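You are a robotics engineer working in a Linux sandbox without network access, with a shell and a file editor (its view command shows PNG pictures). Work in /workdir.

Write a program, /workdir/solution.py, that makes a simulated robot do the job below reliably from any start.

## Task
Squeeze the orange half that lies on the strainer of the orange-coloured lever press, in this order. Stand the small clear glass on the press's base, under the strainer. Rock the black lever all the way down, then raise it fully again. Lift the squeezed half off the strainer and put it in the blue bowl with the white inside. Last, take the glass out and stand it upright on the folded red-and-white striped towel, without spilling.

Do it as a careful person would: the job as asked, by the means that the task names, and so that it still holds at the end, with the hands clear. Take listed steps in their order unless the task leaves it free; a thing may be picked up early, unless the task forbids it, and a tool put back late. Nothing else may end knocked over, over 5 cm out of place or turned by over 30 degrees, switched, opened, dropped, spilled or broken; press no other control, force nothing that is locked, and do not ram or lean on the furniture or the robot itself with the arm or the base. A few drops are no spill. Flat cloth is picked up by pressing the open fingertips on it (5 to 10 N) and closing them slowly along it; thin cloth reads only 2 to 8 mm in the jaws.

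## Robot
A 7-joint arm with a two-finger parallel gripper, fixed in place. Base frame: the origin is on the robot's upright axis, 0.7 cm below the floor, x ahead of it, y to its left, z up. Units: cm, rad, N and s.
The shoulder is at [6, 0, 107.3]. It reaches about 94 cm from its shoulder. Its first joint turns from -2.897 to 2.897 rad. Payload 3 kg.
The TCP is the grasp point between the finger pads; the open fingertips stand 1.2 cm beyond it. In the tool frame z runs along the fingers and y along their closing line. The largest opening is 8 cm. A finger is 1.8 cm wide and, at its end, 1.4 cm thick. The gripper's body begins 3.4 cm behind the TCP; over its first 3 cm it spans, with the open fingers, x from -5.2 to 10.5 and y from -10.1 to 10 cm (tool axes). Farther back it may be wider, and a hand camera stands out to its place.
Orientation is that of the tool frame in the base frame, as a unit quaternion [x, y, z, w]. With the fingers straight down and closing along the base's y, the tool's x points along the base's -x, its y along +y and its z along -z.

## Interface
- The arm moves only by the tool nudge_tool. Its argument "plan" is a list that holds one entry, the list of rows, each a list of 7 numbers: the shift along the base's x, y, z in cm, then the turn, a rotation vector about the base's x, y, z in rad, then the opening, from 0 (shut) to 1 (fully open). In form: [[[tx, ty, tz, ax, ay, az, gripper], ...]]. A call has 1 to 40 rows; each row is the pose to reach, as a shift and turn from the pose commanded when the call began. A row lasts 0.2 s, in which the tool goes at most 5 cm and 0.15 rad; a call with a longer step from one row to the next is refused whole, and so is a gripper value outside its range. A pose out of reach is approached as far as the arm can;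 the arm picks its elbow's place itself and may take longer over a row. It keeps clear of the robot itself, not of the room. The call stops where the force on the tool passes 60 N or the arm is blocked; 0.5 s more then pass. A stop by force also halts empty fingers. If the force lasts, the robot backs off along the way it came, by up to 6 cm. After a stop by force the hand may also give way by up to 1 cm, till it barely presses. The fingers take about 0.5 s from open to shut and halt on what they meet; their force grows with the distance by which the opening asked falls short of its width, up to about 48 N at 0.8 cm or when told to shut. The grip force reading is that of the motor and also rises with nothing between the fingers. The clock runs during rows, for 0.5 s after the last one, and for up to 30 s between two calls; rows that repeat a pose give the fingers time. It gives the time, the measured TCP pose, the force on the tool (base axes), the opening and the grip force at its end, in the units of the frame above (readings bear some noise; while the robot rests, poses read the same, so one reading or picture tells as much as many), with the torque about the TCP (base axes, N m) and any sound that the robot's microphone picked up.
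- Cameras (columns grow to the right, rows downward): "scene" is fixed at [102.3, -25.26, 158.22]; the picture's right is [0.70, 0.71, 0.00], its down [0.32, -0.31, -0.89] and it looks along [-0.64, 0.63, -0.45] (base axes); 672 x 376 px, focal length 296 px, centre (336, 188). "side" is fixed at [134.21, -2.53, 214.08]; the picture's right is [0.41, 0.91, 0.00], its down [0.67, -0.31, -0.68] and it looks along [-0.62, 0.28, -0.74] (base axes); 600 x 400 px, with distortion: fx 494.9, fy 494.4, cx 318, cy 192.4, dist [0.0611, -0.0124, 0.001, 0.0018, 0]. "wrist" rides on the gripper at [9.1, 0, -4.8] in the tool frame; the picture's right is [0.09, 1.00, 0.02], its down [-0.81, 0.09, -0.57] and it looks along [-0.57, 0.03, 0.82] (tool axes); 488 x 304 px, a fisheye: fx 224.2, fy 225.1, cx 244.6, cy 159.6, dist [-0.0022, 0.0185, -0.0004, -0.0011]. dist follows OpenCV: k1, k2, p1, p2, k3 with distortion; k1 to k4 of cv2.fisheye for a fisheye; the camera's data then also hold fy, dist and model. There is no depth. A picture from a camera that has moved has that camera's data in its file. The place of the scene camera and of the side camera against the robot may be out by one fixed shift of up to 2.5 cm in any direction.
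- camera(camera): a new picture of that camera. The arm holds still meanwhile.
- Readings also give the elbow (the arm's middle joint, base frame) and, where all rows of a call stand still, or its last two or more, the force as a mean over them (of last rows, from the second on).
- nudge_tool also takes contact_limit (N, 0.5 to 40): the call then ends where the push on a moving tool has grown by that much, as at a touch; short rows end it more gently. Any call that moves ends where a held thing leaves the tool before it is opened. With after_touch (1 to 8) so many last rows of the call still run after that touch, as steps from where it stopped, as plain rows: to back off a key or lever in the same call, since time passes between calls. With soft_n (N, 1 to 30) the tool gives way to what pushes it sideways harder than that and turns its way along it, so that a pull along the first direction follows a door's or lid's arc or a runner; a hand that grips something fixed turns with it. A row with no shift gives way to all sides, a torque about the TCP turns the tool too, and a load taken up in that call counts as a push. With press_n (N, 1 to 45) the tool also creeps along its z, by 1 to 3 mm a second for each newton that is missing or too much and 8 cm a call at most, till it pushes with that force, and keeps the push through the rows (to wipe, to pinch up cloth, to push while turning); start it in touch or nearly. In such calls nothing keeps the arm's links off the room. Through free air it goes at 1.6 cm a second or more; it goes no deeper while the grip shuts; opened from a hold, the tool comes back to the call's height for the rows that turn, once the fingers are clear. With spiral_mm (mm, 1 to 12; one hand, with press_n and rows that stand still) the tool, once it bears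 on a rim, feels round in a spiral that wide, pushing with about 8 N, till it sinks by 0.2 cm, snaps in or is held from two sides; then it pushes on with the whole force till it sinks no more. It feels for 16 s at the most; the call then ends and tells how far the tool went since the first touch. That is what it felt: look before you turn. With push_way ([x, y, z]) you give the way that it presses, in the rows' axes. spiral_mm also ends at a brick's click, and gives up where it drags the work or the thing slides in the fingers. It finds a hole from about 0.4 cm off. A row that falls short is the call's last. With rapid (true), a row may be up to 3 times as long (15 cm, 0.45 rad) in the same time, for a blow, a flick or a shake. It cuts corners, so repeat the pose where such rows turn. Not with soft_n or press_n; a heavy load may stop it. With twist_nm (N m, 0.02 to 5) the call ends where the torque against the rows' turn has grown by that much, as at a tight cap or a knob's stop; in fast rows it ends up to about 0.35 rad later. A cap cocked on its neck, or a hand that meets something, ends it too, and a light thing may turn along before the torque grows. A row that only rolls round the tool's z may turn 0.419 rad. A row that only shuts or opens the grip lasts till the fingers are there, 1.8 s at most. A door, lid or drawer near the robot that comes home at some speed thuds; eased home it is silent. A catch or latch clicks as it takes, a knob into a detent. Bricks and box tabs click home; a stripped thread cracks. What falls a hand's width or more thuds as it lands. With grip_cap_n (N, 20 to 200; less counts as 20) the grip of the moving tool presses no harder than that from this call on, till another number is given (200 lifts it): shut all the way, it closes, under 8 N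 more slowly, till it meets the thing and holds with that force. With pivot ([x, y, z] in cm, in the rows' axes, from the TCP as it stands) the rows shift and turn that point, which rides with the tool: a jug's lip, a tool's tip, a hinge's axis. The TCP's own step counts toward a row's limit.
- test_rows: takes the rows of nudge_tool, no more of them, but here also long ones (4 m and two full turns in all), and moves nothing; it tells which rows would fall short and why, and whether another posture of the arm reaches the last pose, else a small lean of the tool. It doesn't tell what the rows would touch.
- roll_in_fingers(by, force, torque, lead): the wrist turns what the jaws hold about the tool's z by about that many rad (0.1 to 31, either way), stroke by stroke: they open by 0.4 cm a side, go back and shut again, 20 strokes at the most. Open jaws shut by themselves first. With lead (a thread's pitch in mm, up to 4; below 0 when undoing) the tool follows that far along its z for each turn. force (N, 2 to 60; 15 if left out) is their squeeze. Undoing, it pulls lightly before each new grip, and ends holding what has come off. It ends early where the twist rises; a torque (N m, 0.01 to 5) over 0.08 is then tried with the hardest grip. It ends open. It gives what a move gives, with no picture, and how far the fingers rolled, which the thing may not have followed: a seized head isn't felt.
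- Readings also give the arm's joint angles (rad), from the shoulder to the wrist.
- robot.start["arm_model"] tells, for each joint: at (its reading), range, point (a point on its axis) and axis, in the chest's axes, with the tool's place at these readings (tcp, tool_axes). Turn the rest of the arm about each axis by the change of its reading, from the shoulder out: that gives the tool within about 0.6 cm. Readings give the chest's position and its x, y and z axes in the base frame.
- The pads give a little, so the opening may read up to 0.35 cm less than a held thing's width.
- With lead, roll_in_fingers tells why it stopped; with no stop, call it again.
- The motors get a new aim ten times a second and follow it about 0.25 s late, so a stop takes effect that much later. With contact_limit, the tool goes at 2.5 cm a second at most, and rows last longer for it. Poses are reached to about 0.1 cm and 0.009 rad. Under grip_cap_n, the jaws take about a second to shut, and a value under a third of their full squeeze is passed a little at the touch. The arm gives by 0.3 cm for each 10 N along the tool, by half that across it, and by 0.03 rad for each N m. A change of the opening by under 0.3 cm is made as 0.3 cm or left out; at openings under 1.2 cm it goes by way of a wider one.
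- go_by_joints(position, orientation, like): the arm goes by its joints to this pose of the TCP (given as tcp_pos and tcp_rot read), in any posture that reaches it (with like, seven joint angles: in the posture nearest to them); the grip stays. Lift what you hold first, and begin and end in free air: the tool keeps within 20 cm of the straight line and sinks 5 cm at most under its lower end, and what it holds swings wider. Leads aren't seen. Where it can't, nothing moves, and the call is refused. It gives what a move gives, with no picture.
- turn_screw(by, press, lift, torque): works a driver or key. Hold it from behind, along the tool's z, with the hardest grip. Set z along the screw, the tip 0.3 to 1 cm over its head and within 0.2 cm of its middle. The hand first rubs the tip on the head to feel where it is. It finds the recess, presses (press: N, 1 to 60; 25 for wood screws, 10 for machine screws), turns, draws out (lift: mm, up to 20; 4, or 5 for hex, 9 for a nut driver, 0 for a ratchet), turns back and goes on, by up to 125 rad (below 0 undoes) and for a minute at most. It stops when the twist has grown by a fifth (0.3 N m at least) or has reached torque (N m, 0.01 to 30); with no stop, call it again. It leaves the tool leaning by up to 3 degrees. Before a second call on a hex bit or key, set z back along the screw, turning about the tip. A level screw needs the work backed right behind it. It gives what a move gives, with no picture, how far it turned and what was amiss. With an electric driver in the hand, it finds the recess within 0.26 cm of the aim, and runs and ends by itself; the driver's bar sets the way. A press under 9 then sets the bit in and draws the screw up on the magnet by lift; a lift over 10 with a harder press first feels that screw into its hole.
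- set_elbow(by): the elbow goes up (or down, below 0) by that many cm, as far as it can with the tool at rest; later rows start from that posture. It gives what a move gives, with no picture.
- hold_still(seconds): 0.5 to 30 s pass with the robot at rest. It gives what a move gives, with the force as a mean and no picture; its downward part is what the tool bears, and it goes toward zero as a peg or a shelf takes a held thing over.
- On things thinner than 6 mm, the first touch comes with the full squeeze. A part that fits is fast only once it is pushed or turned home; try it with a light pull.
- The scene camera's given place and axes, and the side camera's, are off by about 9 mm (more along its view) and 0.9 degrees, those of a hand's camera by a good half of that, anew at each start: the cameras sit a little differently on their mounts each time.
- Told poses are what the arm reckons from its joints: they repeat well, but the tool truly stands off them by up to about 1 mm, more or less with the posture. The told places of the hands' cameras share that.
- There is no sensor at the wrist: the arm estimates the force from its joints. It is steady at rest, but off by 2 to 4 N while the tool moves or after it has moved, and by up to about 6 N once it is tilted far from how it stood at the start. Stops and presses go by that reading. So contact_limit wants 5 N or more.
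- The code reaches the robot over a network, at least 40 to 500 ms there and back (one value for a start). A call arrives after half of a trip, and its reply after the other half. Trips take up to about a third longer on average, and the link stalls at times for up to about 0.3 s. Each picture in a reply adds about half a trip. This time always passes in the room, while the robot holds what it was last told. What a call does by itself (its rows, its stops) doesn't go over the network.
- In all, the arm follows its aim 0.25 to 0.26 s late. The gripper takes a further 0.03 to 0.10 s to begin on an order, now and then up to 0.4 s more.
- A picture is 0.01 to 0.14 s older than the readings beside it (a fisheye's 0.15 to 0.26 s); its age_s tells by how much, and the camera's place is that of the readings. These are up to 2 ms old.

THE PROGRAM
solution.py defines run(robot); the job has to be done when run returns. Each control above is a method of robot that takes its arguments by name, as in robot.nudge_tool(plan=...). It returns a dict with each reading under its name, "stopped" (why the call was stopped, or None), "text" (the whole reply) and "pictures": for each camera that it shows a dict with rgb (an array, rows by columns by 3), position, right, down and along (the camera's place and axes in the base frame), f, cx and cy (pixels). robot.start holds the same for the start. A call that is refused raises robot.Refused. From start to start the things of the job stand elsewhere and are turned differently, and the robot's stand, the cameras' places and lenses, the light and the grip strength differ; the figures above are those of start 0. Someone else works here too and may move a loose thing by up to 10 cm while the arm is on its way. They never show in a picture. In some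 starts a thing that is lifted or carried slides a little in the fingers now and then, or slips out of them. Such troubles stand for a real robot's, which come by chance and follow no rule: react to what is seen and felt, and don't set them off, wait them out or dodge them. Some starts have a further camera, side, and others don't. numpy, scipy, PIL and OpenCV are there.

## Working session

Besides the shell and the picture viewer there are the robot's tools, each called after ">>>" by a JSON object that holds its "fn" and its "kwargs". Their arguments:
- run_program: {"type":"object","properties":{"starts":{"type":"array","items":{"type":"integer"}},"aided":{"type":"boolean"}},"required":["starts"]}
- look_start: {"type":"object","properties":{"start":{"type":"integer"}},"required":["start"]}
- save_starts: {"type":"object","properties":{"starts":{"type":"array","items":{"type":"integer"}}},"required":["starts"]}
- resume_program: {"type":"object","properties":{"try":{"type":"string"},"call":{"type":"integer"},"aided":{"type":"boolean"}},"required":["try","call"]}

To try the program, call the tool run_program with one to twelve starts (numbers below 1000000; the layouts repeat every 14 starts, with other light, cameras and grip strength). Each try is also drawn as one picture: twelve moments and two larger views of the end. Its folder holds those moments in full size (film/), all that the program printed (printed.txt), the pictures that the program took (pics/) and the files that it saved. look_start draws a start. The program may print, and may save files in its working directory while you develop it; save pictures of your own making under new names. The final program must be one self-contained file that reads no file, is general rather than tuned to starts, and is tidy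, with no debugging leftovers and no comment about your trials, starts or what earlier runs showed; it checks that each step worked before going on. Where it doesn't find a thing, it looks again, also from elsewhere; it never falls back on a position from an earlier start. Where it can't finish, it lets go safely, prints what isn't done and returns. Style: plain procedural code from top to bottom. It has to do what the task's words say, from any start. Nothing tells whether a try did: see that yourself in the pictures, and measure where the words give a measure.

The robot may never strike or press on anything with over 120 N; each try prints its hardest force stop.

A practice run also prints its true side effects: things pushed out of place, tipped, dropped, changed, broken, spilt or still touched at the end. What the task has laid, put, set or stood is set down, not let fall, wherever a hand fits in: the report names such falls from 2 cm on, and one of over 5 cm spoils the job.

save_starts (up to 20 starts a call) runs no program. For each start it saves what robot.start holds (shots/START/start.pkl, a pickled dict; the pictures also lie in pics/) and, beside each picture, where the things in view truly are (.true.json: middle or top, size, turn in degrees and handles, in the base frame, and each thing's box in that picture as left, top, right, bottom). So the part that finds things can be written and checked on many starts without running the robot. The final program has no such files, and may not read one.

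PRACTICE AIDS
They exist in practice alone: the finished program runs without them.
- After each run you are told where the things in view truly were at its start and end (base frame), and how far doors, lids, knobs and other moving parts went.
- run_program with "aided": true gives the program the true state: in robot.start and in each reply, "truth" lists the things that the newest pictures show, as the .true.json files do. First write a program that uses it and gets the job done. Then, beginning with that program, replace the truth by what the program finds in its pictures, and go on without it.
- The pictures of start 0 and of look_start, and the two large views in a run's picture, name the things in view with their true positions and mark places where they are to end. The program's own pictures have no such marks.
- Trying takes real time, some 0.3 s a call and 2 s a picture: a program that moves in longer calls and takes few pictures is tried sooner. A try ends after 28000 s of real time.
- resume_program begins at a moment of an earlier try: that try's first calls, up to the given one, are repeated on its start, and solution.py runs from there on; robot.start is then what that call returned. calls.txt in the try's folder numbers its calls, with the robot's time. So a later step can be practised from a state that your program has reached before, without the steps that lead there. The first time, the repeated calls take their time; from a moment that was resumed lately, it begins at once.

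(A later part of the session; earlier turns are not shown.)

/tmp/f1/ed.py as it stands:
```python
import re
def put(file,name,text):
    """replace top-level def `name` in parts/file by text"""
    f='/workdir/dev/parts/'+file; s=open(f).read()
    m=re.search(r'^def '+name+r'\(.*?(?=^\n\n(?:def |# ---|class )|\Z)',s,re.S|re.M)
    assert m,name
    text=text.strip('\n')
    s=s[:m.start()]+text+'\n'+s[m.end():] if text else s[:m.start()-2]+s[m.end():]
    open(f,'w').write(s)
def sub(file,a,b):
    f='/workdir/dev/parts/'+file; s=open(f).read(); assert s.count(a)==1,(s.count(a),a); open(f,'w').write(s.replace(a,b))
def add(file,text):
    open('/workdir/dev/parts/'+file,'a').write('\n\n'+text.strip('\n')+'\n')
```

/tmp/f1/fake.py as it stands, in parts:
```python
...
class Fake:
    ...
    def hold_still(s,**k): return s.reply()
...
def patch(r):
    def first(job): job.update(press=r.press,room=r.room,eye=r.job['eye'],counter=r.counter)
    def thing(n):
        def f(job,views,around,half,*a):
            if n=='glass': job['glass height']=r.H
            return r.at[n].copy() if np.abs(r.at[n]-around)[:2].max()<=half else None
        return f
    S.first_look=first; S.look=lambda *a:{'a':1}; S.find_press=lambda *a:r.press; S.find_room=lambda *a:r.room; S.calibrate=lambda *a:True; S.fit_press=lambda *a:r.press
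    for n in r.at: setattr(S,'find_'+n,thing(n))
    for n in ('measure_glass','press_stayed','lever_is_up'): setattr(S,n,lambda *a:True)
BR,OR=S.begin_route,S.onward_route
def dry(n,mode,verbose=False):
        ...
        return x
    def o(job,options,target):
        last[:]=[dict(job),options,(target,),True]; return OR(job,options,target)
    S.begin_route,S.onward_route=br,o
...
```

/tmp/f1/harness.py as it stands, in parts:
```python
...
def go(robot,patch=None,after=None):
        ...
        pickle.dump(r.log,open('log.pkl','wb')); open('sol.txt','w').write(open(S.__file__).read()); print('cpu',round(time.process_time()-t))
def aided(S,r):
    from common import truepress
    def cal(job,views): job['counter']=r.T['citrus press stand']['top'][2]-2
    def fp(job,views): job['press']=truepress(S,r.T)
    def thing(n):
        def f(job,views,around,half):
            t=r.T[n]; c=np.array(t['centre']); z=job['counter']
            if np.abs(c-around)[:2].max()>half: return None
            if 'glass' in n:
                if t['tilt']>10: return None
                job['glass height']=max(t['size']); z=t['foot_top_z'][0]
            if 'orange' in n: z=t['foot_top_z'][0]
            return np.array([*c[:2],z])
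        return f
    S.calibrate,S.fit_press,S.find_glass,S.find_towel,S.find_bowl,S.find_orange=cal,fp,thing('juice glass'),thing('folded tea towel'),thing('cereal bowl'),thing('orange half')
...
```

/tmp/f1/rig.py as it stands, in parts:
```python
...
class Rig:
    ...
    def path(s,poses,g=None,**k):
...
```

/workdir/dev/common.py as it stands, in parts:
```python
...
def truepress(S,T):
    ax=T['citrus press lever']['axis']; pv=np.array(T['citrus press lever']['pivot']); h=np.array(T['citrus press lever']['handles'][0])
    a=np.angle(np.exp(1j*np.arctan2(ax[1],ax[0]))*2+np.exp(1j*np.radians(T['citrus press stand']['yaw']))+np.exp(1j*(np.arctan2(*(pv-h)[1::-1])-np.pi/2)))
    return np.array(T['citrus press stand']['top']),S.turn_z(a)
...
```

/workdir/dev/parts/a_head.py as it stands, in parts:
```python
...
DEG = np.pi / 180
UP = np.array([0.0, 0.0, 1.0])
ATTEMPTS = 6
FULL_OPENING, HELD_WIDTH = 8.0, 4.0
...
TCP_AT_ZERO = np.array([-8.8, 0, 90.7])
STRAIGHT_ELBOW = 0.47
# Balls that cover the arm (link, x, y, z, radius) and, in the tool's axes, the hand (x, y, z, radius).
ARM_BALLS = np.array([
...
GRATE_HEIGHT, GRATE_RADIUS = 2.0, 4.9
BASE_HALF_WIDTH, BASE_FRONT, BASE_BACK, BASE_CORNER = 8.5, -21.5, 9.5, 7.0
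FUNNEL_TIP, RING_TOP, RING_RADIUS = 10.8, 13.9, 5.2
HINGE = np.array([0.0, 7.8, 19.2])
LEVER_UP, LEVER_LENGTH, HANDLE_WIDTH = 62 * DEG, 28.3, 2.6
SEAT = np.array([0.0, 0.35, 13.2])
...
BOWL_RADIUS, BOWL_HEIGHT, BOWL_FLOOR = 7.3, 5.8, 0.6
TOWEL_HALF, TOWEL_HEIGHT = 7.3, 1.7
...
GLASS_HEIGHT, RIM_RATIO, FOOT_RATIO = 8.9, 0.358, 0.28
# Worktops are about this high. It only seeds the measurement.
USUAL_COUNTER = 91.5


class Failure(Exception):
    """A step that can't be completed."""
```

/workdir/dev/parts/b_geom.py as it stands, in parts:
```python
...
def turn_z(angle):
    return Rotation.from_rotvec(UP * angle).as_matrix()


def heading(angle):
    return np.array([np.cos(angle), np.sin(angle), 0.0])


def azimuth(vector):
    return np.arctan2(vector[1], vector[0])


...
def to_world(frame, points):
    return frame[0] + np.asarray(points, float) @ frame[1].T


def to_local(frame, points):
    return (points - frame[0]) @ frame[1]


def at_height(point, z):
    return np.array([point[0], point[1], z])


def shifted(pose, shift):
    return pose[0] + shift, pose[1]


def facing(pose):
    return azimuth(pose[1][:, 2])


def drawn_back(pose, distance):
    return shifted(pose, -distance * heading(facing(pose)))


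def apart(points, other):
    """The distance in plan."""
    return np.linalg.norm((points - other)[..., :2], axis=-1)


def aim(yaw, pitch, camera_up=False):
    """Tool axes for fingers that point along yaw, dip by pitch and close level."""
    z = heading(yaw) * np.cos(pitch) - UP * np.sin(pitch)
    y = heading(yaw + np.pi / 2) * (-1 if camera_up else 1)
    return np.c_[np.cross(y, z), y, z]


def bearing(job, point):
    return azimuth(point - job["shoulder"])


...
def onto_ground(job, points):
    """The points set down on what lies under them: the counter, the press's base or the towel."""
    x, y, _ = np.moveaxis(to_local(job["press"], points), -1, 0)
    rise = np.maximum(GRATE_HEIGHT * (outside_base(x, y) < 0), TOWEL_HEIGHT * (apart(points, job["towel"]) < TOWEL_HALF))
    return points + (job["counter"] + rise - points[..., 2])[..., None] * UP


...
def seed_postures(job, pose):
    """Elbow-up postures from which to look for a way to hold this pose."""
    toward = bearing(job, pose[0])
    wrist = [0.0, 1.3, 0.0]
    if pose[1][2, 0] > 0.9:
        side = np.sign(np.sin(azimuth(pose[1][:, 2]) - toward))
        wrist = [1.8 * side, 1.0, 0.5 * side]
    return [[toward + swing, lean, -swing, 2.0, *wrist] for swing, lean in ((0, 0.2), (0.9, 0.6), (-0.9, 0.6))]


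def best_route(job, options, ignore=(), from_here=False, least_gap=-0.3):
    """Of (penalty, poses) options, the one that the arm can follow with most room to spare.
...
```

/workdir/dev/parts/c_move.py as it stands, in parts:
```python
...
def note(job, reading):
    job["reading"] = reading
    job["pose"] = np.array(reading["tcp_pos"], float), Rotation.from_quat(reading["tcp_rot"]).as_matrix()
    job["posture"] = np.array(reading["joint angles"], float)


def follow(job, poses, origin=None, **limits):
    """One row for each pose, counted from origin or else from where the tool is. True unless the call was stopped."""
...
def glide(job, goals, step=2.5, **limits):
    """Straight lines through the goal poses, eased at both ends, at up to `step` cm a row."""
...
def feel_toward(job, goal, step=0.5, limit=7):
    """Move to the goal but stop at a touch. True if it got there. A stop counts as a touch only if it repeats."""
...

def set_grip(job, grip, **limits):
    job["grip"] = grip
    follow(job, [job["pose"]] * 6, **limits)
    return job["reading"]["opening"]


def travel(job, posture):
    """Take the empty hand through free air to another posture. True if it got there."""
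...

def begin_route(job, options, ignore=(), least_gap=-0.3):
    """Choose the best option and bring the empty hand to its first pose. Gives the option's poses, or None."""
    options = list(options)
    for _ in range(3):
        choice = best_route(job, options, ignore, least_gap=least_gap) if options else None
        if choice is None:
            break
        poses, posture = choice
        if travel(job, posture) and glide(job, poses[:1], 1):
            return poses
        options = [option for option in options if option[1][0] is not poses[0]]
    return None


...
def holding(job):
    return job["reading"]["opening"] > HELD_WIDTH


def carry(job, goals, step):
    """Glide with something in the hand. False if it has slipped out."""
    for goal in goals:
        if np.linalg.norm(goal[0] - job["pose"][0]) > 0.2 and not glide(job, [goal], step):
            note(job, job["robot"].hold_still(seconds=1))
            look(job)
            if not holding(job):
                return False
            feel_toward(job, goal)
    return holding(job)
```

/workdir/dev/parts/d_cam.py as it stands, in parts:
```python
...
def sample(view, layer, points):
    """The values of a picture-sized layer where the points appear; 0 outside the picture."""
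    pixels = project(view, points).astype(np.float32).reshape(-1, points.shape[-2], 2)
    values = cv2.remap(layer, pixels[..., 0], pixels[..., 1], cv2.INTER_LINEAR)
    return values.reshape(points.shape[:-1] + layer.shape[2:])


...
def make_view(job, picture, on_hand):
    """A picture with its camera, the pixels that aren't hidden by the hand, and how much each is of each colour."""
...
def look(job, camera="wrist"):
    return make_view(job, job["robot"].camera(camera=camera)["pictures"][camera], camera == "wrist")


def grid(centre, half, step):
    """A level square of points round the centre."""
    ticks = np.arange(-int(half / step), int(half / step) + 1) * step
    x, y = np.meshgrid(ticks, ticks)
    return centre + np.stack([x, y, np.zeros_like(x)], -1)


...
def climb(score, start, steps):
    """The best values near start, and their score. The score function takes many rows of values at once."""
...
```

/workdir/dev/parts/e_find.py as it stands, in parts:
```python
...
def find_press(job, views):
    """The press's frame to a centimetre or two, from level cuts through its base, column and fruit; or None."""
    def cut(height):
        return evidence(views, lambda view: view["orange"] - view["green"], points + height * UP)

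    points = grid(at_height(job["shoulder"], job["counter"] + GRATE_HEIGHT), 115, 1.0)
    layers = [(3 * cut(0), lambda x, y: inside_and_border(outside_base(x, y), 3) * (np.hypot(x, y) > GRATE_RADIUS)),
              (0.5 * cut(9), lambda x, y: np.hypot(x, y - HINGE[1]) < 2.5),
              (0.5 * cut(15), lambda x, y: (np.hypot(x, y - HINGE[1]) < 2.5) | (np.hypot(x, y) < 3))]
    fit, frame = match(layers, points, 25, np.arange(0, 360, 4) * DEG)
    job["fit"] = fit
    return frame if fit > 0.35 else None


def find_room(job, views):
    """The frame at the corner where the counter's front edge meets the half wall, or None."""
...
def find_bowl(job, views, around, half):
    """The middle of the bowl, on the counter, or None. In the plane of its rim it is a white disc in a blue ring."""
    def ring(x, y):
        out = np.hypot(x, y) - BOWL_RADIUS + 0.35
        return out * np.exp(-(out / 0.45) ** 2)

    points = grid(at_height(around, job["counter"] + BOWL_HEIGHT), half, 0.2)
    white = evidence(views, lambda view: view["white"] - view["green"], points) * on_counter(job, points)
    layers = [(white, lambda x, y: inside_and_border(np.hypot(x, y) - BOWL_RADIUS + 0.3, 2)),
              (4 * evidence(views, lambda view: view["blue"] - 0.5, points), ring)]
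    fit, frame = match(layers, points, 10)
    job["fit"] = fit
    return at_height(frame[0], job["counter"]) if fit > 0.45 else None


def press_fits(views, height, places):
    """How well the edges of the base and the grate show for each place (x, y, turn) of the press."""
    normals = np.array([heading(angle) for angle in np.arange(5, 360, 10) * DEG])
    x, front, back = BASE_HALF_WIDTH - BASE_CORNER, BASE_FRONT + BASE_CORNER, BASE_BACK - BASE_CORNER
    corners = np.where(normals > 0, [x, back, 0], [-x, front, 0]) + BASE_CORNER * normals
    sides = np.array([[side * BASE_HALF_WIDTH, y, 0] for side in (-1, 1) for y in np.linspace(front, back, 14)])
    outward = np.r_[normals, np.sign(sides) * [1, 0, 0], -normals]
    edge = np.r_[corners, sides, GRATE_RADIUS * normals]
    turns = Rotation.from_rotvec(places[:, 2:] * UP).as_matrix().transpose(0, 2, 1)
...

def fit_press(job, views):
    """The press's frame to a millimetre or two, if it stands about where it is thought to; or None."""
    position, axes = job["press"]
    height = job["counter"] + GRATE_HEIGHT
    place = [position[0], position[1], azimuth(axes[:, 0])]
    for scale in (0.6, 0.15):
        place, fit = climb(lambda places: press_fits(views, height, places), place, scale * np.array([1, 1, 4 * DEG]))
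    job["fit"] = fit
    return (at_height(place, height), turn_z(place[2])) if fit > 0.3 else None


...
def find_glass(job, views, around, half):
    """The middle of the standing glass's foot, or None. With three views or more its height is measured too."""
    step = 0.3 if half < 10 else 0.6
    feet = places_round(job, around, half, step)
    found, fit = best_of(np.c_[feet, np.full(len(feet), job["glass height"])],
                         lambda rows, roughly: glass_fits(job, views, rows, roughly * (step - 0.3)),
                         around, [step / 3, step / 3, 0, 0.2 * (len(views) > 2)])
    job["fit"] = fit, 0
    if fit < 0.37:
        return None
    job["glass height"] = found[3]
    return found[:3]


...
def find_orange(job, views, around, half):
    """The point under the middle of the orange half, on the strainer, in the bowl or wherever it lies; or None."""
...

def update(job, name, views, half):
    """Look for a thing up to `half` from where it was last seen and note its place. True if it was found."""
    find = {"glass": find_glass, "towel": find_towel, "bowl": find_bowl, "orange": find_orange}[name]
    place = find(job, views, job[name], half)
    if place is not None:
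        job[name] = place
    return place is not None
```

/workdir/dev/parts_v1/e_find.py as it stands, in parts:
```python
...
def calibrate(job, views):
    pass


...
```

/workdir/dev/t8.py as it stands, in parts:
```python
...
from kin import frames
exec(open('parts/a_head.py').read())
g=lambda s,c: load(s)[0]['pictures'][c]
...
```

```bash
cd /workdir/dev; export OMP_NUM_THREADS=1 OPENBLAS_NUM_THREADS=1; cp -r parts parts_v2; tail -12 /tmp/a.txt | cut -c1-170; cat > e1.py <<'E'
from ed import *
sub('b_geom.py','if pose[1][2, 0] > 0.9:','if pose[1][2, 0] > 0.6:')
put('c_move.py','begin_route','''
def begin_route(job, options, ignore=(), least_gap=-0.3):
    """Choose the best option and bring the empty hand to its first pose. Gives the option's poses, or None."""
    for allowance in (0, 0, 0.9, 0.9):
        choice = options and best_route(job, options, ignore, least_gap=least_gap - allowance)
        if choice:
            poses, posture = choice
            if travel(job, posture) and glide(job, poses[:1], 1):
                return poses
            options = [option for option in options if not np.allclose(option[1][0][1], poses[0][1])]
    return None
''')
put('c_move.py','onward_route','''
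def onward_route(job, options):
    """The poses of the best option for going on from here with something in the hand."""
    for least_gap in (-0.3, -1.2):
        choice = best_route(job, options, ("glass" if job["held"] == "glass" else "bowl",), True, least_gap)
        if choice:
            return choice[0]
    raise Failure("I find no way to carry the %s on" % job["held"])
''')
sub('c_move.py','''            look(job)
''','')
put('e_find.py','fit_press','''
def fit_press(job, views, rough):
    """The press's frame to a millimetre or two, if it stands at about the rough one; or None."""
    if rough is None:
        return None
    height = job["counter"] + GRATE_HEIGHT
    place = [rough[0][0], rough[0][1], azimuth(rough[1][:, 0])]
    for scale in (0.6, 0.15):
        place, fit = climb(lambda places: press_fits(views, height, places), place, scale * np.array([1, 1, 4 * DEG]))
    job["fit"] = fit
    return (at_height(place, height), turn_z(place[2])) if fit > 0.25 else None


def note_press(job, frame):
    job["press"], job["grate"], job["orange"] = frame, frame[0], to_world(frame, SEAT)


def find_grate(job, views, around, half):
    """The middle of the grate, or None. If several views show that the press has been moved, it is noted anew."""
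    frame = fit_press(job, views, job["press"])
    if frame and apart(frame[0], around) < 0.7:
        return around
    frame = len(views) > 1 and fit_press(job, views, find_press(job, views))
    if not frame or apart(frame[0], around) > half:
        return None
    note_press(job, frame)
    return frame[0]
''')
sub('e_find.py','With three views or more its height','With five views or more its height')
sub('e_find.py','0.2 * (len(views) > 2)','0.2 * (len(views) > 4)')
sub('e_find.py','''if fit > 0.35 else None


def find_bowl''','''if fit > 0.45 else None


def over_stripes(job):
    """True if the towel's red shows through the held glass."""
    view = look(job)
    below = at_height(drawn_back(job["pose"], -2)[0], job["counter"] + TOWEL_HEIGHT)
    return sample(view, view["red"], grid(below, 3, 0.3)).mean() > 0.1


def find_bowl''')
put('e_find.py','update','''
def update(job, name, views, half):
    """Look for a thing up to `half` from where it was last seen and note its place. True if it was found."""
    find = {"grate": find_grate, "glass": find_glass, "towel": find_towel, "bowl": find_bowl, "orange": find_orange}
    place = find[name](job, views, job[name], half)
    if place is not None:
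        job[name] = place
    return place is not None
''')
E
python3 e1.py
cat > parts/f_survey.py <<'E'


# ---------------------------------------------------------------- looking round

def look_at(job, target, swing, distance, dip, camera_up=False):
    """A wrist picture of the target from about this far, this steeply and this much to the side; or None."""
    options = []
    for yaw, far, steep in itertools.product(np.array([0, -15, 15, -35, 35]) * DEG, (1, 0.8, 1.25, 1.6),
                                             np.array([0, -14, 14, -28, 28]) * DEG):
        pitch = dip + steep + (-CAMERA_TILT if camera_up else CAMERA_TILT)
        axes = aim(bearing(job, target) + swing + yaw, pitch, camera_up)
        eye = job["eye"][0] + far * distance * job["eye"][1][:, 2]
        options.append((3 * abs(yaw) + 4 * abs(np.log(far)) + 3 * abs(steep), [(target - axes @ eye, axes)]))
    return look(job) if begin_route(job, options, least_gap=3) else None


def search(job, name):
    """Find a thing that isn't where it was, looking from more and more places and further and further round."""
    views = []
    for swing, distance, dip, half in ((0, 30, 55, 0), (-35, 32, 50, 0), (35, 32, 50, 14), (0, 48, 65, 30),
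                                       (-50, 45, 55, 45), (50, 45, 55, 60)):
        view = look_at(job, at_height(job[name], job["counter"] + 3), swing * DEG, distance, dip * DEG)
        views += [view] if view else []
        if view and half and update(job, name, views, half):
            return
    raise Failure("I can't find the " + name)


def stayed(job, name, tolerance):
    """With a full hand, see whether the target ahead is still in its place; if it doesn't show, look from higher up."""
    place, start, views = job[name], job["pose"], [look(job)]
    while not update(job, name, views, 3 if len(views) == 1 else 25):
        if len(views) > 3:
            raise Failure("I can't find the " + name)
        options = [(abs(back - 6) / 5 - rise / 2, [shifted(drawn_back(job["pose"], back), rise * UP)])
                   for back in (0, 6, 10) for rise in (0, 4, 8)]
        if not carry(job, onward_route(job, options), 1.2):
            return False
        views.append(look(job))
    return apart(job[name], place) < tolerance and carry(job, [start], 1.2)


def first_look(job):
    """Find the press and the counter roughly, turning the hand about if the first pictures don't show them."""
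    pictures = job["robot"].start["pictures"]
    views = [make_view(job, picture, name == "wrist") for name, picture in pictures.items()]
    eye = views[list(pictures).index("wrist")]["told"]
    job["eye"] = to_local(job["pose"], eye[0]), job["pose"][1].T @ eye[1]
    position, axes = job["pose"]
    for turn in (0, 0.9, -0.9):
        if turn:
            glide(job, [(position, turn_z(turn) @ axes)])
            views += [look(job), look(job, "scene")]
        job["press"] = find_press(job, views)
        job["room"] = job["press"] and find_room(job, views)
        if job["room"]:
            return True
    raise Failure("I can't find the press on the counter")


def survey(job):
    """Look over the counter with the wrist camera and measure where everything stands. Each round looks further afield."""
    views = []
    for along, depth, swing, distance, dip, camera_up in SURVEY:
        spot = [to_local(job["room"], job["press"][0])[0] + along, depth] + job["chance"].normal(0, job["afield"], 2)
        view = look_at(job, to_world(job["room"], [*spot, 0]), swing * DEG, distance, dip * DEG, camera_up)
        views += [view] if view else []
        if view and len(views) < 3:
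            job["press"] = find_press(job, views) or job["press"]
            job["room"] = find_room(job, views) or job["room"]
    job["afield"] += 4
    press = calibrate(job, views) and fit_press(job, views, find_press(job, views))
    if not press:
        return False
    note_press(job, press)
    job["room"] = find_room(job, views) or job["room"]
    for name, find in (("towel", find_towel), ("bowl", find_bowl), ("glass", find_glass)):
        place = find(job, views, to_world(job["room"], [-60, 30, 0]), 70)
        if place is None:
            return False
        job[name] = place
    return find_orange(job, views, job["orange"], 2) is not None
E
cat > parts/g_task.py <<'E'


# ---------------------------------------------------------------- the glass

def deliver(job, name, ways, tolerance, step):
    """Carry the held thing up to a target, wherever that now is. Gives the rest of the way, or None if it slipped out."""
    for _ in range(ATTEMPTS):
        route = onward_route(job, ways(job, job["pose"]))
        if carry(job, route[:3], step) and stayed(job, name, tolerance):
            return route[3:]
        if not holding(job):
            return None
    raise Failure("the %s doesn't stay in one place" % name)


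def glass_pose(job, foot, yaw, back=0.0, lift=0.0):
    """The hand round a glass standing at foot, or that far back from it and above it.

    The hand is nearly level with its camera on top, so that the strainer passes between the two.
    """
    tall = job["glass height"]
    height = np.clip(16.0 - job["eye"][0][0], tall - 2.0, tall - 1.2)
    short = max(0.5, RIM_RATIO * tall - 2.65)
    return foot - (short + back) * heading(yaw) + (height + lift) * UP, aim(yaw, 10 * DEG, camera_up=True)


def slants(job, point):
    """Ways for the level hand to face a point. The wrist stays off the counter only if it comes in at a slant."""
    return bearing(job, point) - np.array([18, 30, 45, 62, 80, 100]) * DEG


def carried(job, pose):
    """This pose at the height at which the glass just clears the press's base and the towel."""
    return at_height(pose[0], glass_pose(job, job["grate"], 0, lift=1.2)[0][2]), pose[1]


def ways_to_grate(job, gripped):
    """Options for carrying the glass from where it was gripped to under the strainer."""
    grate, lifted = job["grate"], carried(job, gripped)
    yaws = azimuth(job["press"][1][:, 1]) - np.arange(-10, 81, 10) * DEG
    return [(back / 20, [lifted, drawn_back(lifted, back), glass_pose(job, grate, yaw, 12, 1.2),
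                         glass_pose(job, grate, yaw, 0, 0.7)])
            for yaw in yaws for back in (0, 9) if 0.2 < np.sin(bearing(job, grate) - yaw) < 0.93]


def ways_to_towel(job, gripped):
    """Options for carrying the glass from where it was gripped to the towel and leaving it there."""
    lifted, options = shifted(carried(job, gripped), -0.5 * UP), []
    backs = (12, 17) if apart(gripped[0], job["grate"]) < 11 else (0, 9)
    for yaw, back, (short, nearer) in itertools.product(slants(job, job["towel"]), backs, ((12, 0), (8, 0), (8, 2.5))):
        top = job["towel"] + TOWEL_HEIGHT * UP - nearer * heading(bearing(job, job["towel"]))
        options.append(((back - short) / 6 + 2 * nearer,
                        [lifted, drawn_back(lifted, back), glass_pose(job, top, yaw, short, 1.2),
                         glass_pose(job, top, yaw, 0, 1.0), glass_pose(job, top, yaw, 8)]))
    return options


def leave_glass(job, yaw, steps):
    """Back off from the glass through these steps of the approach, and see where it stands."""
    views = []
    for back, lift in steps[::-1]:
        glide(job, [glass_pose(job, job["glass"], yaw, back, lift)], 1.2)
        views.append(look(job))
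    if len(views) < 2 or not (update(job, "glass", views, 4) or update(job, "glass", views, 13)):
        search(job, "glass")
    return views


def pick_up_glass(job, ways_on):
    """Close in on the glass in short steps, looking at it after each, and grip it. True if it is held."""
    planned, misses = job["glass"], 0
    options = [(penalty, [glass_pose(job, planned, yaw, *step) for step in (APPROACH[0], APPROACH[2], (0, 0))] + poses)
               for yaw in slants(job, planned) for penalty, poses in ways_on(job, glass_pose(job, planned, yaw))]
    route = begin_route(job, options, ignore=("glass",))
    if route is None:
        raise Failure("I can't reach the glass")
    yaw = facing(route[0])
    for number, step in enumerate(APPROACH):
        if not feel_toward(job, glass_pose(job, job["glass"], yaw, *step)):
            break
        foot = find_glass(job, [look(job)], job["glass"], 4)
        if foot is not None and apart(foot, planned) < 1.2:
            job["glass"] = 0.7 * job["glass"] + 0.3 * foot
        elif (misses := misses + 1) > job["false alarms"]:
            break
    else:
        if feel_toward(job, glass_pose(job, job["glass"], yaw)) and grip(job, "glass", 200) > HELD_WIDTH:
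            return True
        open_hand(job)
    leave_glass(job, yaw, APPROACH[:min(number + 1, 3)])
    job["false alarms"] = misses if apart(job["glass"], planned) < 1 else 0
    return False


def set_glass_down(job):
    """Lower the glass till it stands, unless it has slipped out, and open the hand."""
    yaw = facing(job["pose"])
    job["glass"] = onto_ground(job, job["pose"][0] - glass_pose(job, 0, yaw)[0])
    if holding(job):
        feel_toward(job, glass_pose(job, job["glass"], yaw, 0, -2.5), 0.15, 6)
    open_hand(job)


def stand_glass_under_strainer(job):
    if not pick_up_glass(job, ways_to_grate):
        return False
    rest = deliver(job, "grate", ways_to_grate, 0.7, 1.5)
    if rest:
        feel_toward(job, rest[0])
    set_glass_down(job)
    leave_glass(job, facing(job["pose"]), APPROACH[:3])
    return apart(job["glass"], job["grate"]) < 1.3


def stand_glass_on_towel(job):
    if not pick_up_glass(job, ways_to_towel):
        return False
    for _ in range(2):
        rest = deliver(job, "towel", ways_to_towel, 1.5, 1.1)
        if not rest or not feel_toward(job, rest[0]) or over_stripes(job):
            break
    set_glass_down(job)
    if not update(job, "towel", leave_glass(job, facing(job["pose"]), APPROACH[:3]), 25):
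        search(job, "towel")
    return apart(job["glass"], job["towel"]) < TOWEL_HALF - 3


# ---------------------------------------------------------------- the lever

def lever_poses(job, angles, pitches):
    """The hand on the handle at these angles of the lever; pitches are the hand's at the bottom and at the top."""
    press, radius = job["press"], LEVER_LENGTH - 3.0
    return [(to_world(press, HINGE + radius * np.array([0, -np.cos(angle), np.sin(angle)])),
             aim(azimuth(press[1][:, 1]), np.interp(angle, [0, LEVER_UP], pitches))) for angle in angles]


def lever_angle(job):
    _, y, z = to_local(job["press"], job["pose"][0]) - HINGE
    return np.arctan2(z, -y)


def press_lever_home(job, pitches):
    """Swing the gripped lever down, then press on bit by bit till it goes no further. Gives the last angle asked."""
    asked, step, stalls = 4 * DEG, 0.8 * DEG, 0
    follow(job, lever_poses(job, np.linspace(lever_angle(job), asked, 8), pitches))
    while stalls < 2 and asked > -12 * DEG and not job["reading"]["stopped"]:
        before = lever_angle(job)
        origin, goal = lever_poses(job, [asked, asked - step], pitches)
        follow(job, [goal] * 2, origin)
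        asked -= step
        stalls = stalls + 1 if before - lever_angle(job) < 0.3 * step else 0
    return lever_angle(job) if job["reading"]["stopped"] else asked


def glass_strayed(job):
    """True if the glass shows away from the grate."""
    foot = find_glass(job, [look(job)], job["grate"], 12)
    return foot is not None and apart(foot, job["grate"]) > 4


def rock_lever(job):
    if apart(job["glass"], job["grate"]) > 1.3 and not stand_glass_under_strainer(job):
        return False
    options = []
    for bottom, top in itertools.product(np.arange(45, 91, 7.5) * DEG, np.arange(30, 101, 10) * DEG):
        poses = lever_poses(job, np.linspace(LEVER_UP, -4 * DEG, 6), (bottom, top))
        options.append((abs(top - bottom - 20 * DEG) + 2 * max(0, 65 * DEG - bottom),
                        [shifted(poses[0], -8 * poses[0][1][:, 2])] + poses))
    route = begin_route(job, options, ignore=("lever",))
    if route is None:
        raise Failure("I can't reach the lever")
    pitches = [np.arctan2(-axes[2, 2], -axes[2, 0]) for _, axes in (route[-1], route[1])]
    done = strayed = False
    if feel_toward(job, route[1]) and abs(grip(job, "lever", 200) - HANDLE_WIDTH) < 1:
        asked = 12 * DEG
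        follow(job, lever_poses(job, np.linspace(LEVER_UP, asked, 32), pitches))
        strayed = not job["false alarms"] and glass_strayed(job)
        if not strayed:
            asked = press_lever_home(job, pitches)
            note(job, job["robot"].hold_still(seconds=2))
        bottom = lever_angle(job)
        poses = lever_poses(job, np.linspace(asked, min(bottom, 0) + LEVER_UP - 0.8 * DEG, 40), pitches)
        done = follow(job, poses, poses[0]) and bottom < 3 * DEG and job["reading"]["opening"] > HANDLE_WIDTH - 1
    open_hand(job)
    glide(job, route[:1])
    if not done:
        search(job, "grate")
        search(job, "glass")
        job["false alarms"] += strayed and apart(job["glass"], job["grate"]) < 1.3
    return done


# ---------------------------------------------------------------- the orange

def on_strainer(job):
    return job["orange"][2] > job["counter"] + 10


def ways_to_orange(job):
    """Options for reaching the orange: from the front while it is under the plunger, else from above."""
    orange, options = job["orange"], []
    if on_strainer(job):
        for swing, pitch in itertools.product(np.array([0, -18, 18, -36, 36]) * DEG, np.array([45, 38]) * DEG):
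            over = at_height(orange, job["grate"][2] + RING_TOP + 3.3), aim(azimuth(job["press"][1][:, 1]) + swing, pitch)
            options.append((abs(swing) + 5 * abs(pitch - 45 * DEG), [drawn_back(over, 11), over, shifted(over, -1.3 * UP)]))
    else:
        for swing, pitch in itertools.product(np.arange(-90, 91, 22.5) * DEG, np.array([90, 78, 66, 58]) * DEG):
            down = orange + 2.2 * UP, aim(bearing(job, orange) + swing, pitch)
            options.append((abs(swing) / 2 + abs(pitch - 70 * DEG),
                            [shifted(down, -back * down[1][:, 2]) for back in (13, 3.5, 0)]))
    return options


def ways_to_bowl(job, gripped):
    """Options for carrying the orange into the bowl, straight or round the front of the press, and coming out again."""
    bowl, options = job["bowl"], []
    corner = to_world(job["press"], [12, -16, 14]), gripped[1]
    for swing, pitch in itertools.product(np.array([0, -20, 20, -40, 40, -65]) * DEG, np.arange(40, 89, 8) * DEG):
        down = bowl + np.interp(pitch / DEG, [40, 56], [6.8, 4.4]) * UP, aim(bearing(job, bowl) + swing, pitch)
        before, over = drawn_back((bowl + 17 * UP, down[1]), 6), (bowl + 11 * UP, down[1])
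        penalty = abs(swing) + 20 * max(0, 56 * DEG - pitch) + 4 * abs(pitch - 64 * DEG)
        options += [(penalty + extra, [via, before, over, down, over, before]) for extra, via in ((0, gripped), (1, corner))]
    return options


def lose_orange(job):
    """Get clear of an orange that isn't in the fingers and see where it lies."""
    job["orange"] = onto_ground(job, job["pose"][0])
    if apart(job["pose"][0], job["grate"]) < 10:
        glide(job, [shifted(job["pose"], 0.5 * UP), shifted(drawn_back(job["pose"], 9), 2 * UP)], 1)
    open_hand(job, 4)
    glide(job, [shifted(job["pose"], max(0, job["counter"] + 15 - job["pose"][0][2]) * UP)])
    open_hand(job)
    search(job, "orange")


def pick_up_orange(job):
    route = begin_route(job, ways_to_orange(job))
    if route is None:
        raise Failure("I can't reach the orange half")
    before, over, down = route
    planned = job["orange"]
    if on_strainer(job):
        down = shifted(down, -1.5 * UP)
    elif not update(job, "orange", [look(job)], 3) or apart(job["orange"], planned) > 1:
        return False
    feel_toward(job, over)
    if not feel_toward(job, down, 0.15, 6):
        glide(job, [shifted(job["pose"], 0.15 * UP)], 0.5)
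    grip(job, "orange", 30)
    return carry(job, [over, before], 1)


def put_orange_in_bowl(job):
    rest = pick_up_orange(job) and deliver(job, "bowl", ways_to_bowl, 0.6, 1.8)
    if rest:
        feel_toward(job, rest[0], 0.3, 6)
        # Fingers that spread inside the bowl can wedge in it, so they open only a little and give way if they meet it.
        wanted = job["reading"]["opening"] + 0.9
        opening = open_hand(job, wanted)
        if opening < wanted - 0.2:
            open_hand(job, opening - 0.4)
        glide(job, rest[1:], 1.5)
        open_hand(job)
        view = look(job)
        job["orange"] = job["bowl"] + BOWL_FLOOR * UP
        if not update(job, "orange", [view], 5):
            search(job, "orange")
    else:
        lose_orange(job)
    return apart(job["orange"], job["bowl"]) < BOWL_RADIUS - 2


# ---------------------------------------------------------------- the job

def let_go_safely(job):
    """Set down what is held right where it is, and draw the hand back from it."""
    if job["held"]:
        if job["held"] != "lever" and holding(job):
            feel_toward(job, (at_height(job["pose"][0], job["counter"] + 2), job["pose"][1]), 0.3, 6)
        open_hand(job, job["reading"]["opening"] + 1.2)
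        glide(job, [shifted(job["pose"], -8 * job["pose"][1][:, 2])], 1)


def run(robot):
    start = robot.start
    model = start["arm_model"]
    low, high = np.array(model["range"], float).T
    low[3] = STRAIGHT_ELBOW
    job = {"robot": robot, "shoulder": np.add(start["chest position"], model["point"][0]), "low": low, "high": high,
           "grip": 1.0, "held": None, "mount": np.zeros(6), "counter": USUAL_COUNTER, "glass height": GLASS_HEIGHT,
           "chance": np.random.default_rng(0), "afield": 0}
    note(job, start)
    steps = [(first_look, "finding the press"), (survey, "finding the other things"),
             (stand_glass_under_strainer, "standing the glass under the strainer"), (rock_lever, "rocking the lever"),
             (put_orange_in_bowl, "putting the orange half in the bowl"),
             (stand_glass_on_towel, "standing the glass on the towel")]
    for number, (step, _) in enumerate(steps):
        job["false alarms"] = 0
        try:
            if not any(step(job) for _ in range(ATTEMPTS)):
                raise Failure("it didn't work in %d attempts" % ATTEMPTS)
        except (Failure, robot.Refused) as trouble:
            print(f"Stopped: {trouble}. Not done: {', '.join(name for _, name in steps[number:])}.")
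            let_go_safely(job)
            return
    print("Done.")
E
cat > e2.py <<'E'
from ed import *
put('c_move.py','set_grip','''
def open_hand(job, width=FULL_OPENING):
    """Gives the opening reached."""
    job["grip"], job["held"] = min(width / FULL_OPENING, 1.0), None
    follow(job, [job["pose"]] * 6)
    return job["reading"]["opening"]


def grip(job, name, force):
    """Shut the hand on a thing. Gives the opening reached."""
    job["grip"], job["held"] = 0.0, name
    follow(job, [job["pose"]] * 6, grip_cap_n=force)
    return job["reading"]["opening"]
''')
sub('a_head.py','FUNNEL_TIP, RING_TOP, RING_RADIUS = 10.8, 13.9, 5.2','RING_TOP, RING_RADIUS = 13.9, 5.2')
sub('a_head.py','STRAIGHT_ELBOW = 0.47','STRAIGHT_ELBOW = 0.47\nCAMERA_TILT = 35 * DEG')
sub('a_head.py','''USUAL_COUNTER = 91.5
''','''USUAL_COUNTER = 91.5

# Looks over the counter: the spot (to the right of the press, back from the edge), then swing, distance, dip, camera up.
SURVEY = ((5, 24, 0, 55, 55, False), (15, 24, -30, 42, 55, False), (0, 22, 0, 32, 50, False),
          (-16, 12, -25, 34, 65, False), (-25, 32, 0, 38, 70, False), (-32, 14, 30, 34, 60, False),
          (-38, 26, -20, 32, 52, False), (-30, 18, -45, 34, 50, True), (-14, 18, -40, 34, 48, True))
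# Steps by which the hand nears the glass: so far back from it, so far above it.
APPROACH = ((12, 12), (10, 5), (6.5, 0.5), (4.2, 0))
''')
E
python3 e2.py; ./build.sh
python3 - <<'E'
import re
s=open('/workdir/dev/fake.py').read()
s=s.replace("def first(job): job.update(press=r.press,room=r.room,eye=r.job['eye'],counter=r.counter)","def first(job): job.update(press=r.press,room=r.room,eye=r.job['eye'],counter=r.counter); return True")
s=s.replace("('measure_glass','press_stayed','lever_is_up')","('over_stripes',)")
s=s.replace("""    def o(job,options,target):
        last[:]=[dict(job),options,(target,),True]; return OR(job,options,target)""","""    def o(job,options):
        last[:]=[dict(job),options,('glass' if job['held']=='glass' else 'bowl',),True]; return OR(job,options)""")
open('/workdir/dev/fake.py','w').write(s)
s=open('/workdir/dev/harness.py').read()
s=s[:s.index('def aided')]+'''def watch(S,r):
    """log every find with its fit and its error against the truth"""
    from common import truepress
    N={'find_glass':'juice glass','find_towel':'folded tea towel','find_bowl':'cereal bowl','find_orange':'orange half'}
    def wrap(n):
        g=getattr(S,n)
        def f(job,views,*a):
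            job['fit']=None; t=time.process_time(); x=g(job,views,*a); t=time.process_time()-t; e=None
            try:
                if n=='calibrate': e=job['counter']-r.T['citrus press stand']['top'][2]+2
                elif x is not None and n in N: e=S.apart(x,np.array(r.T[N[n]]['centre']))
                elif x is not None and 'press' in n: P=truepress(S,r.T); e=np.r_[S.apart(x[0],P[0]),np.degrees(S.azimuth(P[1].T@x[1][:,0]))]
                if n=='find_glass' and len(views)>4 and x is not None: e=np.r_[e,job['glass height']-r.T['juice glass']['size'][2]]
            except KeyError: e=np.nan
            r.log[-1][2].setdefault('finds',[]).append((n,len(views),job['fit'],e,x,t)); return x
        setattr(S,n,f)
    for n in list(N)+['fit_press','find_press','calibrate']: wrap(n)
def peek(S,r):
    r.hold_still(seconds=2); r.camera(camera='wrist'); r.camera(camera='scene')
'''
open('/workdir/dev/harness.py','w').write(s)
E
cat > ../solution.py <<'E'
import sys
sys.path.insert(0,'/workdir/dev')
import harness
def run(robot): harness.go(robot,harness.watch,harness.peek)
E
pkill -f fake.py; (python3 fake.py none 0 7 > /tmp/a.txt 2>&1 &) ; python3 fake.py none 7 14; sleep 5; cat /tmp/a.txt
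```

```text
bowl 4 L 4 Stopped: I find no way to carry it on 1 [42. -4.] 63 cpu 5
  opt 0 at 4.0 miss 0.013 (0.7, 'counter', 28) [-1.23  1.37 -0.24  0.47  0.31  0.45 -0.09] way True (6.3, 'strainer', 31)
  now [-0.97  0.23  0.17  2.    0.45  0.14 -0.56] (6.3, 'strainer', 31)
bowl 27 L 13 Done. 0 [34. 18.] SHORT 88 cpu 6
bowl 32 L 4 Stopped: I find no way to carry it on 1 [42. -1.] 61 cpu 4
  opt 0 at 3.0 miss 0.303 (-1.2, 'counter', 28) [-1.27  1.38 -0.03  0.47  0.03  0.54 -0.  ] way True (6.3, 'strainer', 31)
  now [-0.97  0.23  0.17  2.    0.45  0.14 -0.56] (6.3, 'strainer', 31)
bowl 37 L 9 Stopped: I can't reach the glass 0 [17.  4.] 68 cpu 10
  opt 56 at 6.33 miss 0.0 (3.0, 'towel', 30) [ 0.33  0.46  0.35  1.96 -1.96  1.17 -0.76] way True (8.5, 'strainer', 32)
  now [-1.46  0.35  1.03  1.94 -0.52  0.6   0.34] (-0.7, 'ledge', 11)
bowl 46 L 4 Done. 0 [31. -1.] SHORT 89 cpu 7
bowl 53 of 56
none 7 of 7
none 7 of 7
```

>>> {"fn": "run_program", "kwargs": {"starts": [14,17,18,26], "aided": true}}

```text
start 14: the program ran to its end; ended at 333 s after 152 calls; force stops 0; side effects: orange half was dropped, not set down; orange half was let fall 9 cm into its place; picture: runs/011_start14/film.png
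truly, at the start (base frame, cm): juice glass middle [19.5, 40.1, 96.5], turned -15.0 degrees; citrus press stand top [55.4, 60.9, 94.1], turned 6.0 degrees; citrus press lever middle [55.3, 62.0, 124.8], turned to -62.0 degrees (shut -62.0, open 0.0); orange half middle [55.4, 61.2, 109.0], turned 96.0 degrees; cereal bowl middle [76.3, 29.8, 95.1], turned -45.0 degrees; folded tea towel middle [21.7, 74.6, 92.9], turned -128.0 degrees
truly, at the end (base frame, cm): juice glass middle [21.5, 74.4, 98.2], turned 48.0 degrees; citrus press stand top [55.3, 60.8, 94.1], turned 5.0 degrees; citrus press lever middle [55.2, 61.9, 124.8], turned to -62.0 degrees (shut -62.0, open 0.0); orange half middle [76.4, 29.9, 94.4], turned 40.0 degrees; cereal bowl middle [76.4, 29.8, 95.1], turned -40.0 degrees; folded tea towel middle [21.7, 74.6, 92.9], turned -128.0 degrees; outlet reset button middle [5.4, 89.1, 114.3], slid to -0.0 (shut 0.0, open 0.2); outlet test button middle [3.7, 89.2, 114.3], slid to -0.0 (shut 0.0, open 0.2)
truly, parts that move: citrus press lever turns from -62 (shut) to 0 (open) degrees: -62 at the start, -62 to -0 on the way, -62 at the end; dishwasher start button slides from 0 (shut) to 3 (open) mm: -0 at the start, -0 to -0 on the way, -0 at the end; flatware drawer slides from 0 (shut) to 440 (open) mm: 0 at the start, 0 to 0 on the way, 0 at the end; dishwasher cycle button slides from 0 (shut) to 3 (open) mm: -0 at the start, -0 to -0 on the way, -0 at the end; outlet reset button slides from 0 (shut) to 2 (open) mm: -0 at the start, -0 to -0 on the way, -0 at the end; outlet test button slides from 0 (shut) to 2 (open) mm: -0 at the start, -0 to -0 on the way, -0 at the end
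Done.
cpu 28

start 17: the program ran to its end; ended at 251 s after 133 calls; force stops 0; side effects: none; picture: runs/011_start17/film.png
truly, at the start (base frame, cm): juice glass middle [34.8, 31.0, 94.8], turned -20.0 degrees; citrus press stand top [60.2, 40.2, 92.5], turned -27.0 degrees; citrus press lever middle [60.7, 41.3, 123.2], turned to -62.0 degrees (shut -62.0, open 0.0); orange half middle [60.3, 40.5, 107.4], turned 63.0 degrees; cereal bowl middle [72.2, 21.0, 93.5], turned 19.0 degrees; folded tea towel middle [26.5, 62.8, 91.3], turned 14.0 degrees
truly, at the end (base frame, cm): juice glass middle [26.3, 62.3, 96.4], turned 52.0 degrees; citrus press stand top [60.1, 40.2, 92.5], turned -28.0 degrees; citrus press lever middle [60.6, 41.3, 123.2], turned to -62.0 degrees (shut -62.0, open 0.0); orange half middle [72.3, 20.9, 92.8], turned -26.0 degrees; cereal bowl middle [72.2, 21.0, 93.5], turned 19.0 degrees; folded tea towel middle [26.5, 62.8, 91.3], turned 14.0 degrees
truly, parts that move: citrus press lever turns from -62 (shut) to 0 (open) degrees: -62 at the start, -62 to 0 on the way, -62 at the end; flatware drawer slides from 0 (shut) to 440 (open) mm: 0 at the start, 0 to 0 on the way, 0 at the end; dishwasher start button slides from 0 (shut) to 3 (open) mm: -0 at the start, -0 to -0 on the way, -0 at the end; dishwasher cycle button slides from 0 (shut) to 3 (open) mm: -0 at the start, -0 to -0 on the way, -0 at the end
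Done.
cpu 24

start 18: the program ran to its end; ended at 280 s after 152 calls; force stops 0; side effects: none; picture: runs/011_start18/film.png
truly, at the start (base frame, cm): juice glass middle [65.7, -23.4, 94.9], turned -36.0 degrees; citrus press stand top [61.3, -59.8, 92.6], turned -129.0 degrees; citrus press lever middle [62.2, -60.5, 123.4], turned to -62.0 degrees (shut -62.0, open 0.0); orange half middle [61.5, -60.0, 107.6], turned -39.0 degrees; cereal bowl middle [33.6, -85.1, 93.6], turned -104.0 degrees; folded tea towel middle [88.0, -34.4, 91.5], turned 132.0 degrees
truly, at the end (base frame, cm): juice glass middle [87.3, -34.0, 96.6], turned 9.0 degrees; citrus press stand top [61.3, -59.8, 92.6], turned -129.0 degrees; citrus press lever middle [62.2, -60.5, 123.4], turned to -62.0 degrees (shut -62.0, open 0.0); orange half middle [33.7, -85.3, 93.0], turned -93.0 degrees; cereal bowl middle [33.6, -85.1, 93.6], turned -104.0 degrees; folded tea towel middle [88.0, -34.4, 91.5], turned 132.0 degrees; dishwasher cycle button middle [64.4, -5.6, 80.3], slid to -0.0 (shut 0.0, open 0.3); outlet reset button middle [114.6, -44.9, 112.9], slid to -0.0 (shut 0.0, open 0.2); dishwasher start button middle [55.6, -13.7, 80.3], slid to -0.0 (shut 0.0, open 0.3); outlet test button middle [115.8, -43.7, 112.9], slid to -0.0 (shut 0.0, open 0.2); citrus press middle [56.9, -56.2, 102.1], turned -129.0 degrees
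truly, parts that move: citrus press lever turns from -62 (shut) to 0 (open) degrees: -62 at the start, -62 to 0 on the way, -62 at the end; flatware drawer slides from 0 (shut) to 440 (open) mm: 0 at the start, 0 to 0 on the way, 0 at the end; dishwasher start button slides from 0 (shut) to 3 (open) mm: -0 at the start, -0 to -0 on the way, -0 at the end; dishwasher cycle button slides from 0 (shut) to 3 (open) mm: -0 at the start, -0 to -0 on the way, -0 at the end; outlet reset button slides from 0 (shut) to 2 (open) mm: -0 at the start, -0 to -0 on the way, -0 at the end; outlet test button slides from 0 (shut) to 2 (open) mm: -0 at the start, -0 to -0 on the way, -0 at the end
Done.
cpu 27

start 26: the program ran to its end; ended at 334 s after 145 calls; force stops 0; side effects: none; picture: runs/011_start26/film.png
truly, at the start (base frame, cm): juice glass middle [-1.0, 45.0, 95.3], turned -75.0 degrees; citrus press stand top [27.1, 55.6, 92.7], turned 7.0 degrees; citrus press lever middle [27.0, 56.7, 123.5], turned to -62.0 degrees (shut -62.0, open 0.0); orange half middle [27.1, 55.9, 107.7], turned 97.0 degrees; cereal bowl middle [48.6, 56.2, 93.7], turned -84.0 degrees; folded tea towel middle [7.8, 73.3, 91.6], turned -153.0 degrees
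truly, at the end (base frame, cm): juice glass middle [7.5, 72.4, 97.0], turned -17.0 degrees; citrus press stand top [27.1, 55.6, 92.7], turned 7.0 degrees; citrus press lever middle [27.0, 56.7, 123.5], turned to -62.0 degrees (shut -62.0, open 0.0); orange half middle [48.6, 56.1, 93.1], turned 90.0 degrees; cereal bowl middle [48.6, 55.9, 93.7], turned -84.0 degrees; folded tea towel middle [7.8, 73.3, 91.6], turned -153.0 degrees; citrus press middle [27.8, 49.9, 102.2], turned 7.0 degrees; outlet reset button middle [-24.5, 92.3, 113.0], slid to -0.0 (shut 0.0, open 0.2); outlet test button middle [-26.2, 92.4, 113.0], slid to -0.0 (shut 0.0, open 0.2)
truly, parts that move: citrus press lever turns from -62 (shut) to 0 (open) degrees: -62 at the start, -62 to 0 on the way, -62 at the end; flatware drawer slides from 0 (shut) to 440 (open) mm: 0 at the start, 0 to 0 on the way, 0 at the end; outlet reset button slides from 0 (shut) to 2 (open) mm: -0 at the start, -0 to -0 on the way, -0 at the end; outlet test button slides from 0 (shut) to 2 (open) mm: -0 at the start, -0 to -0 on the way, -0 at the end
Done.
cpu 27
```

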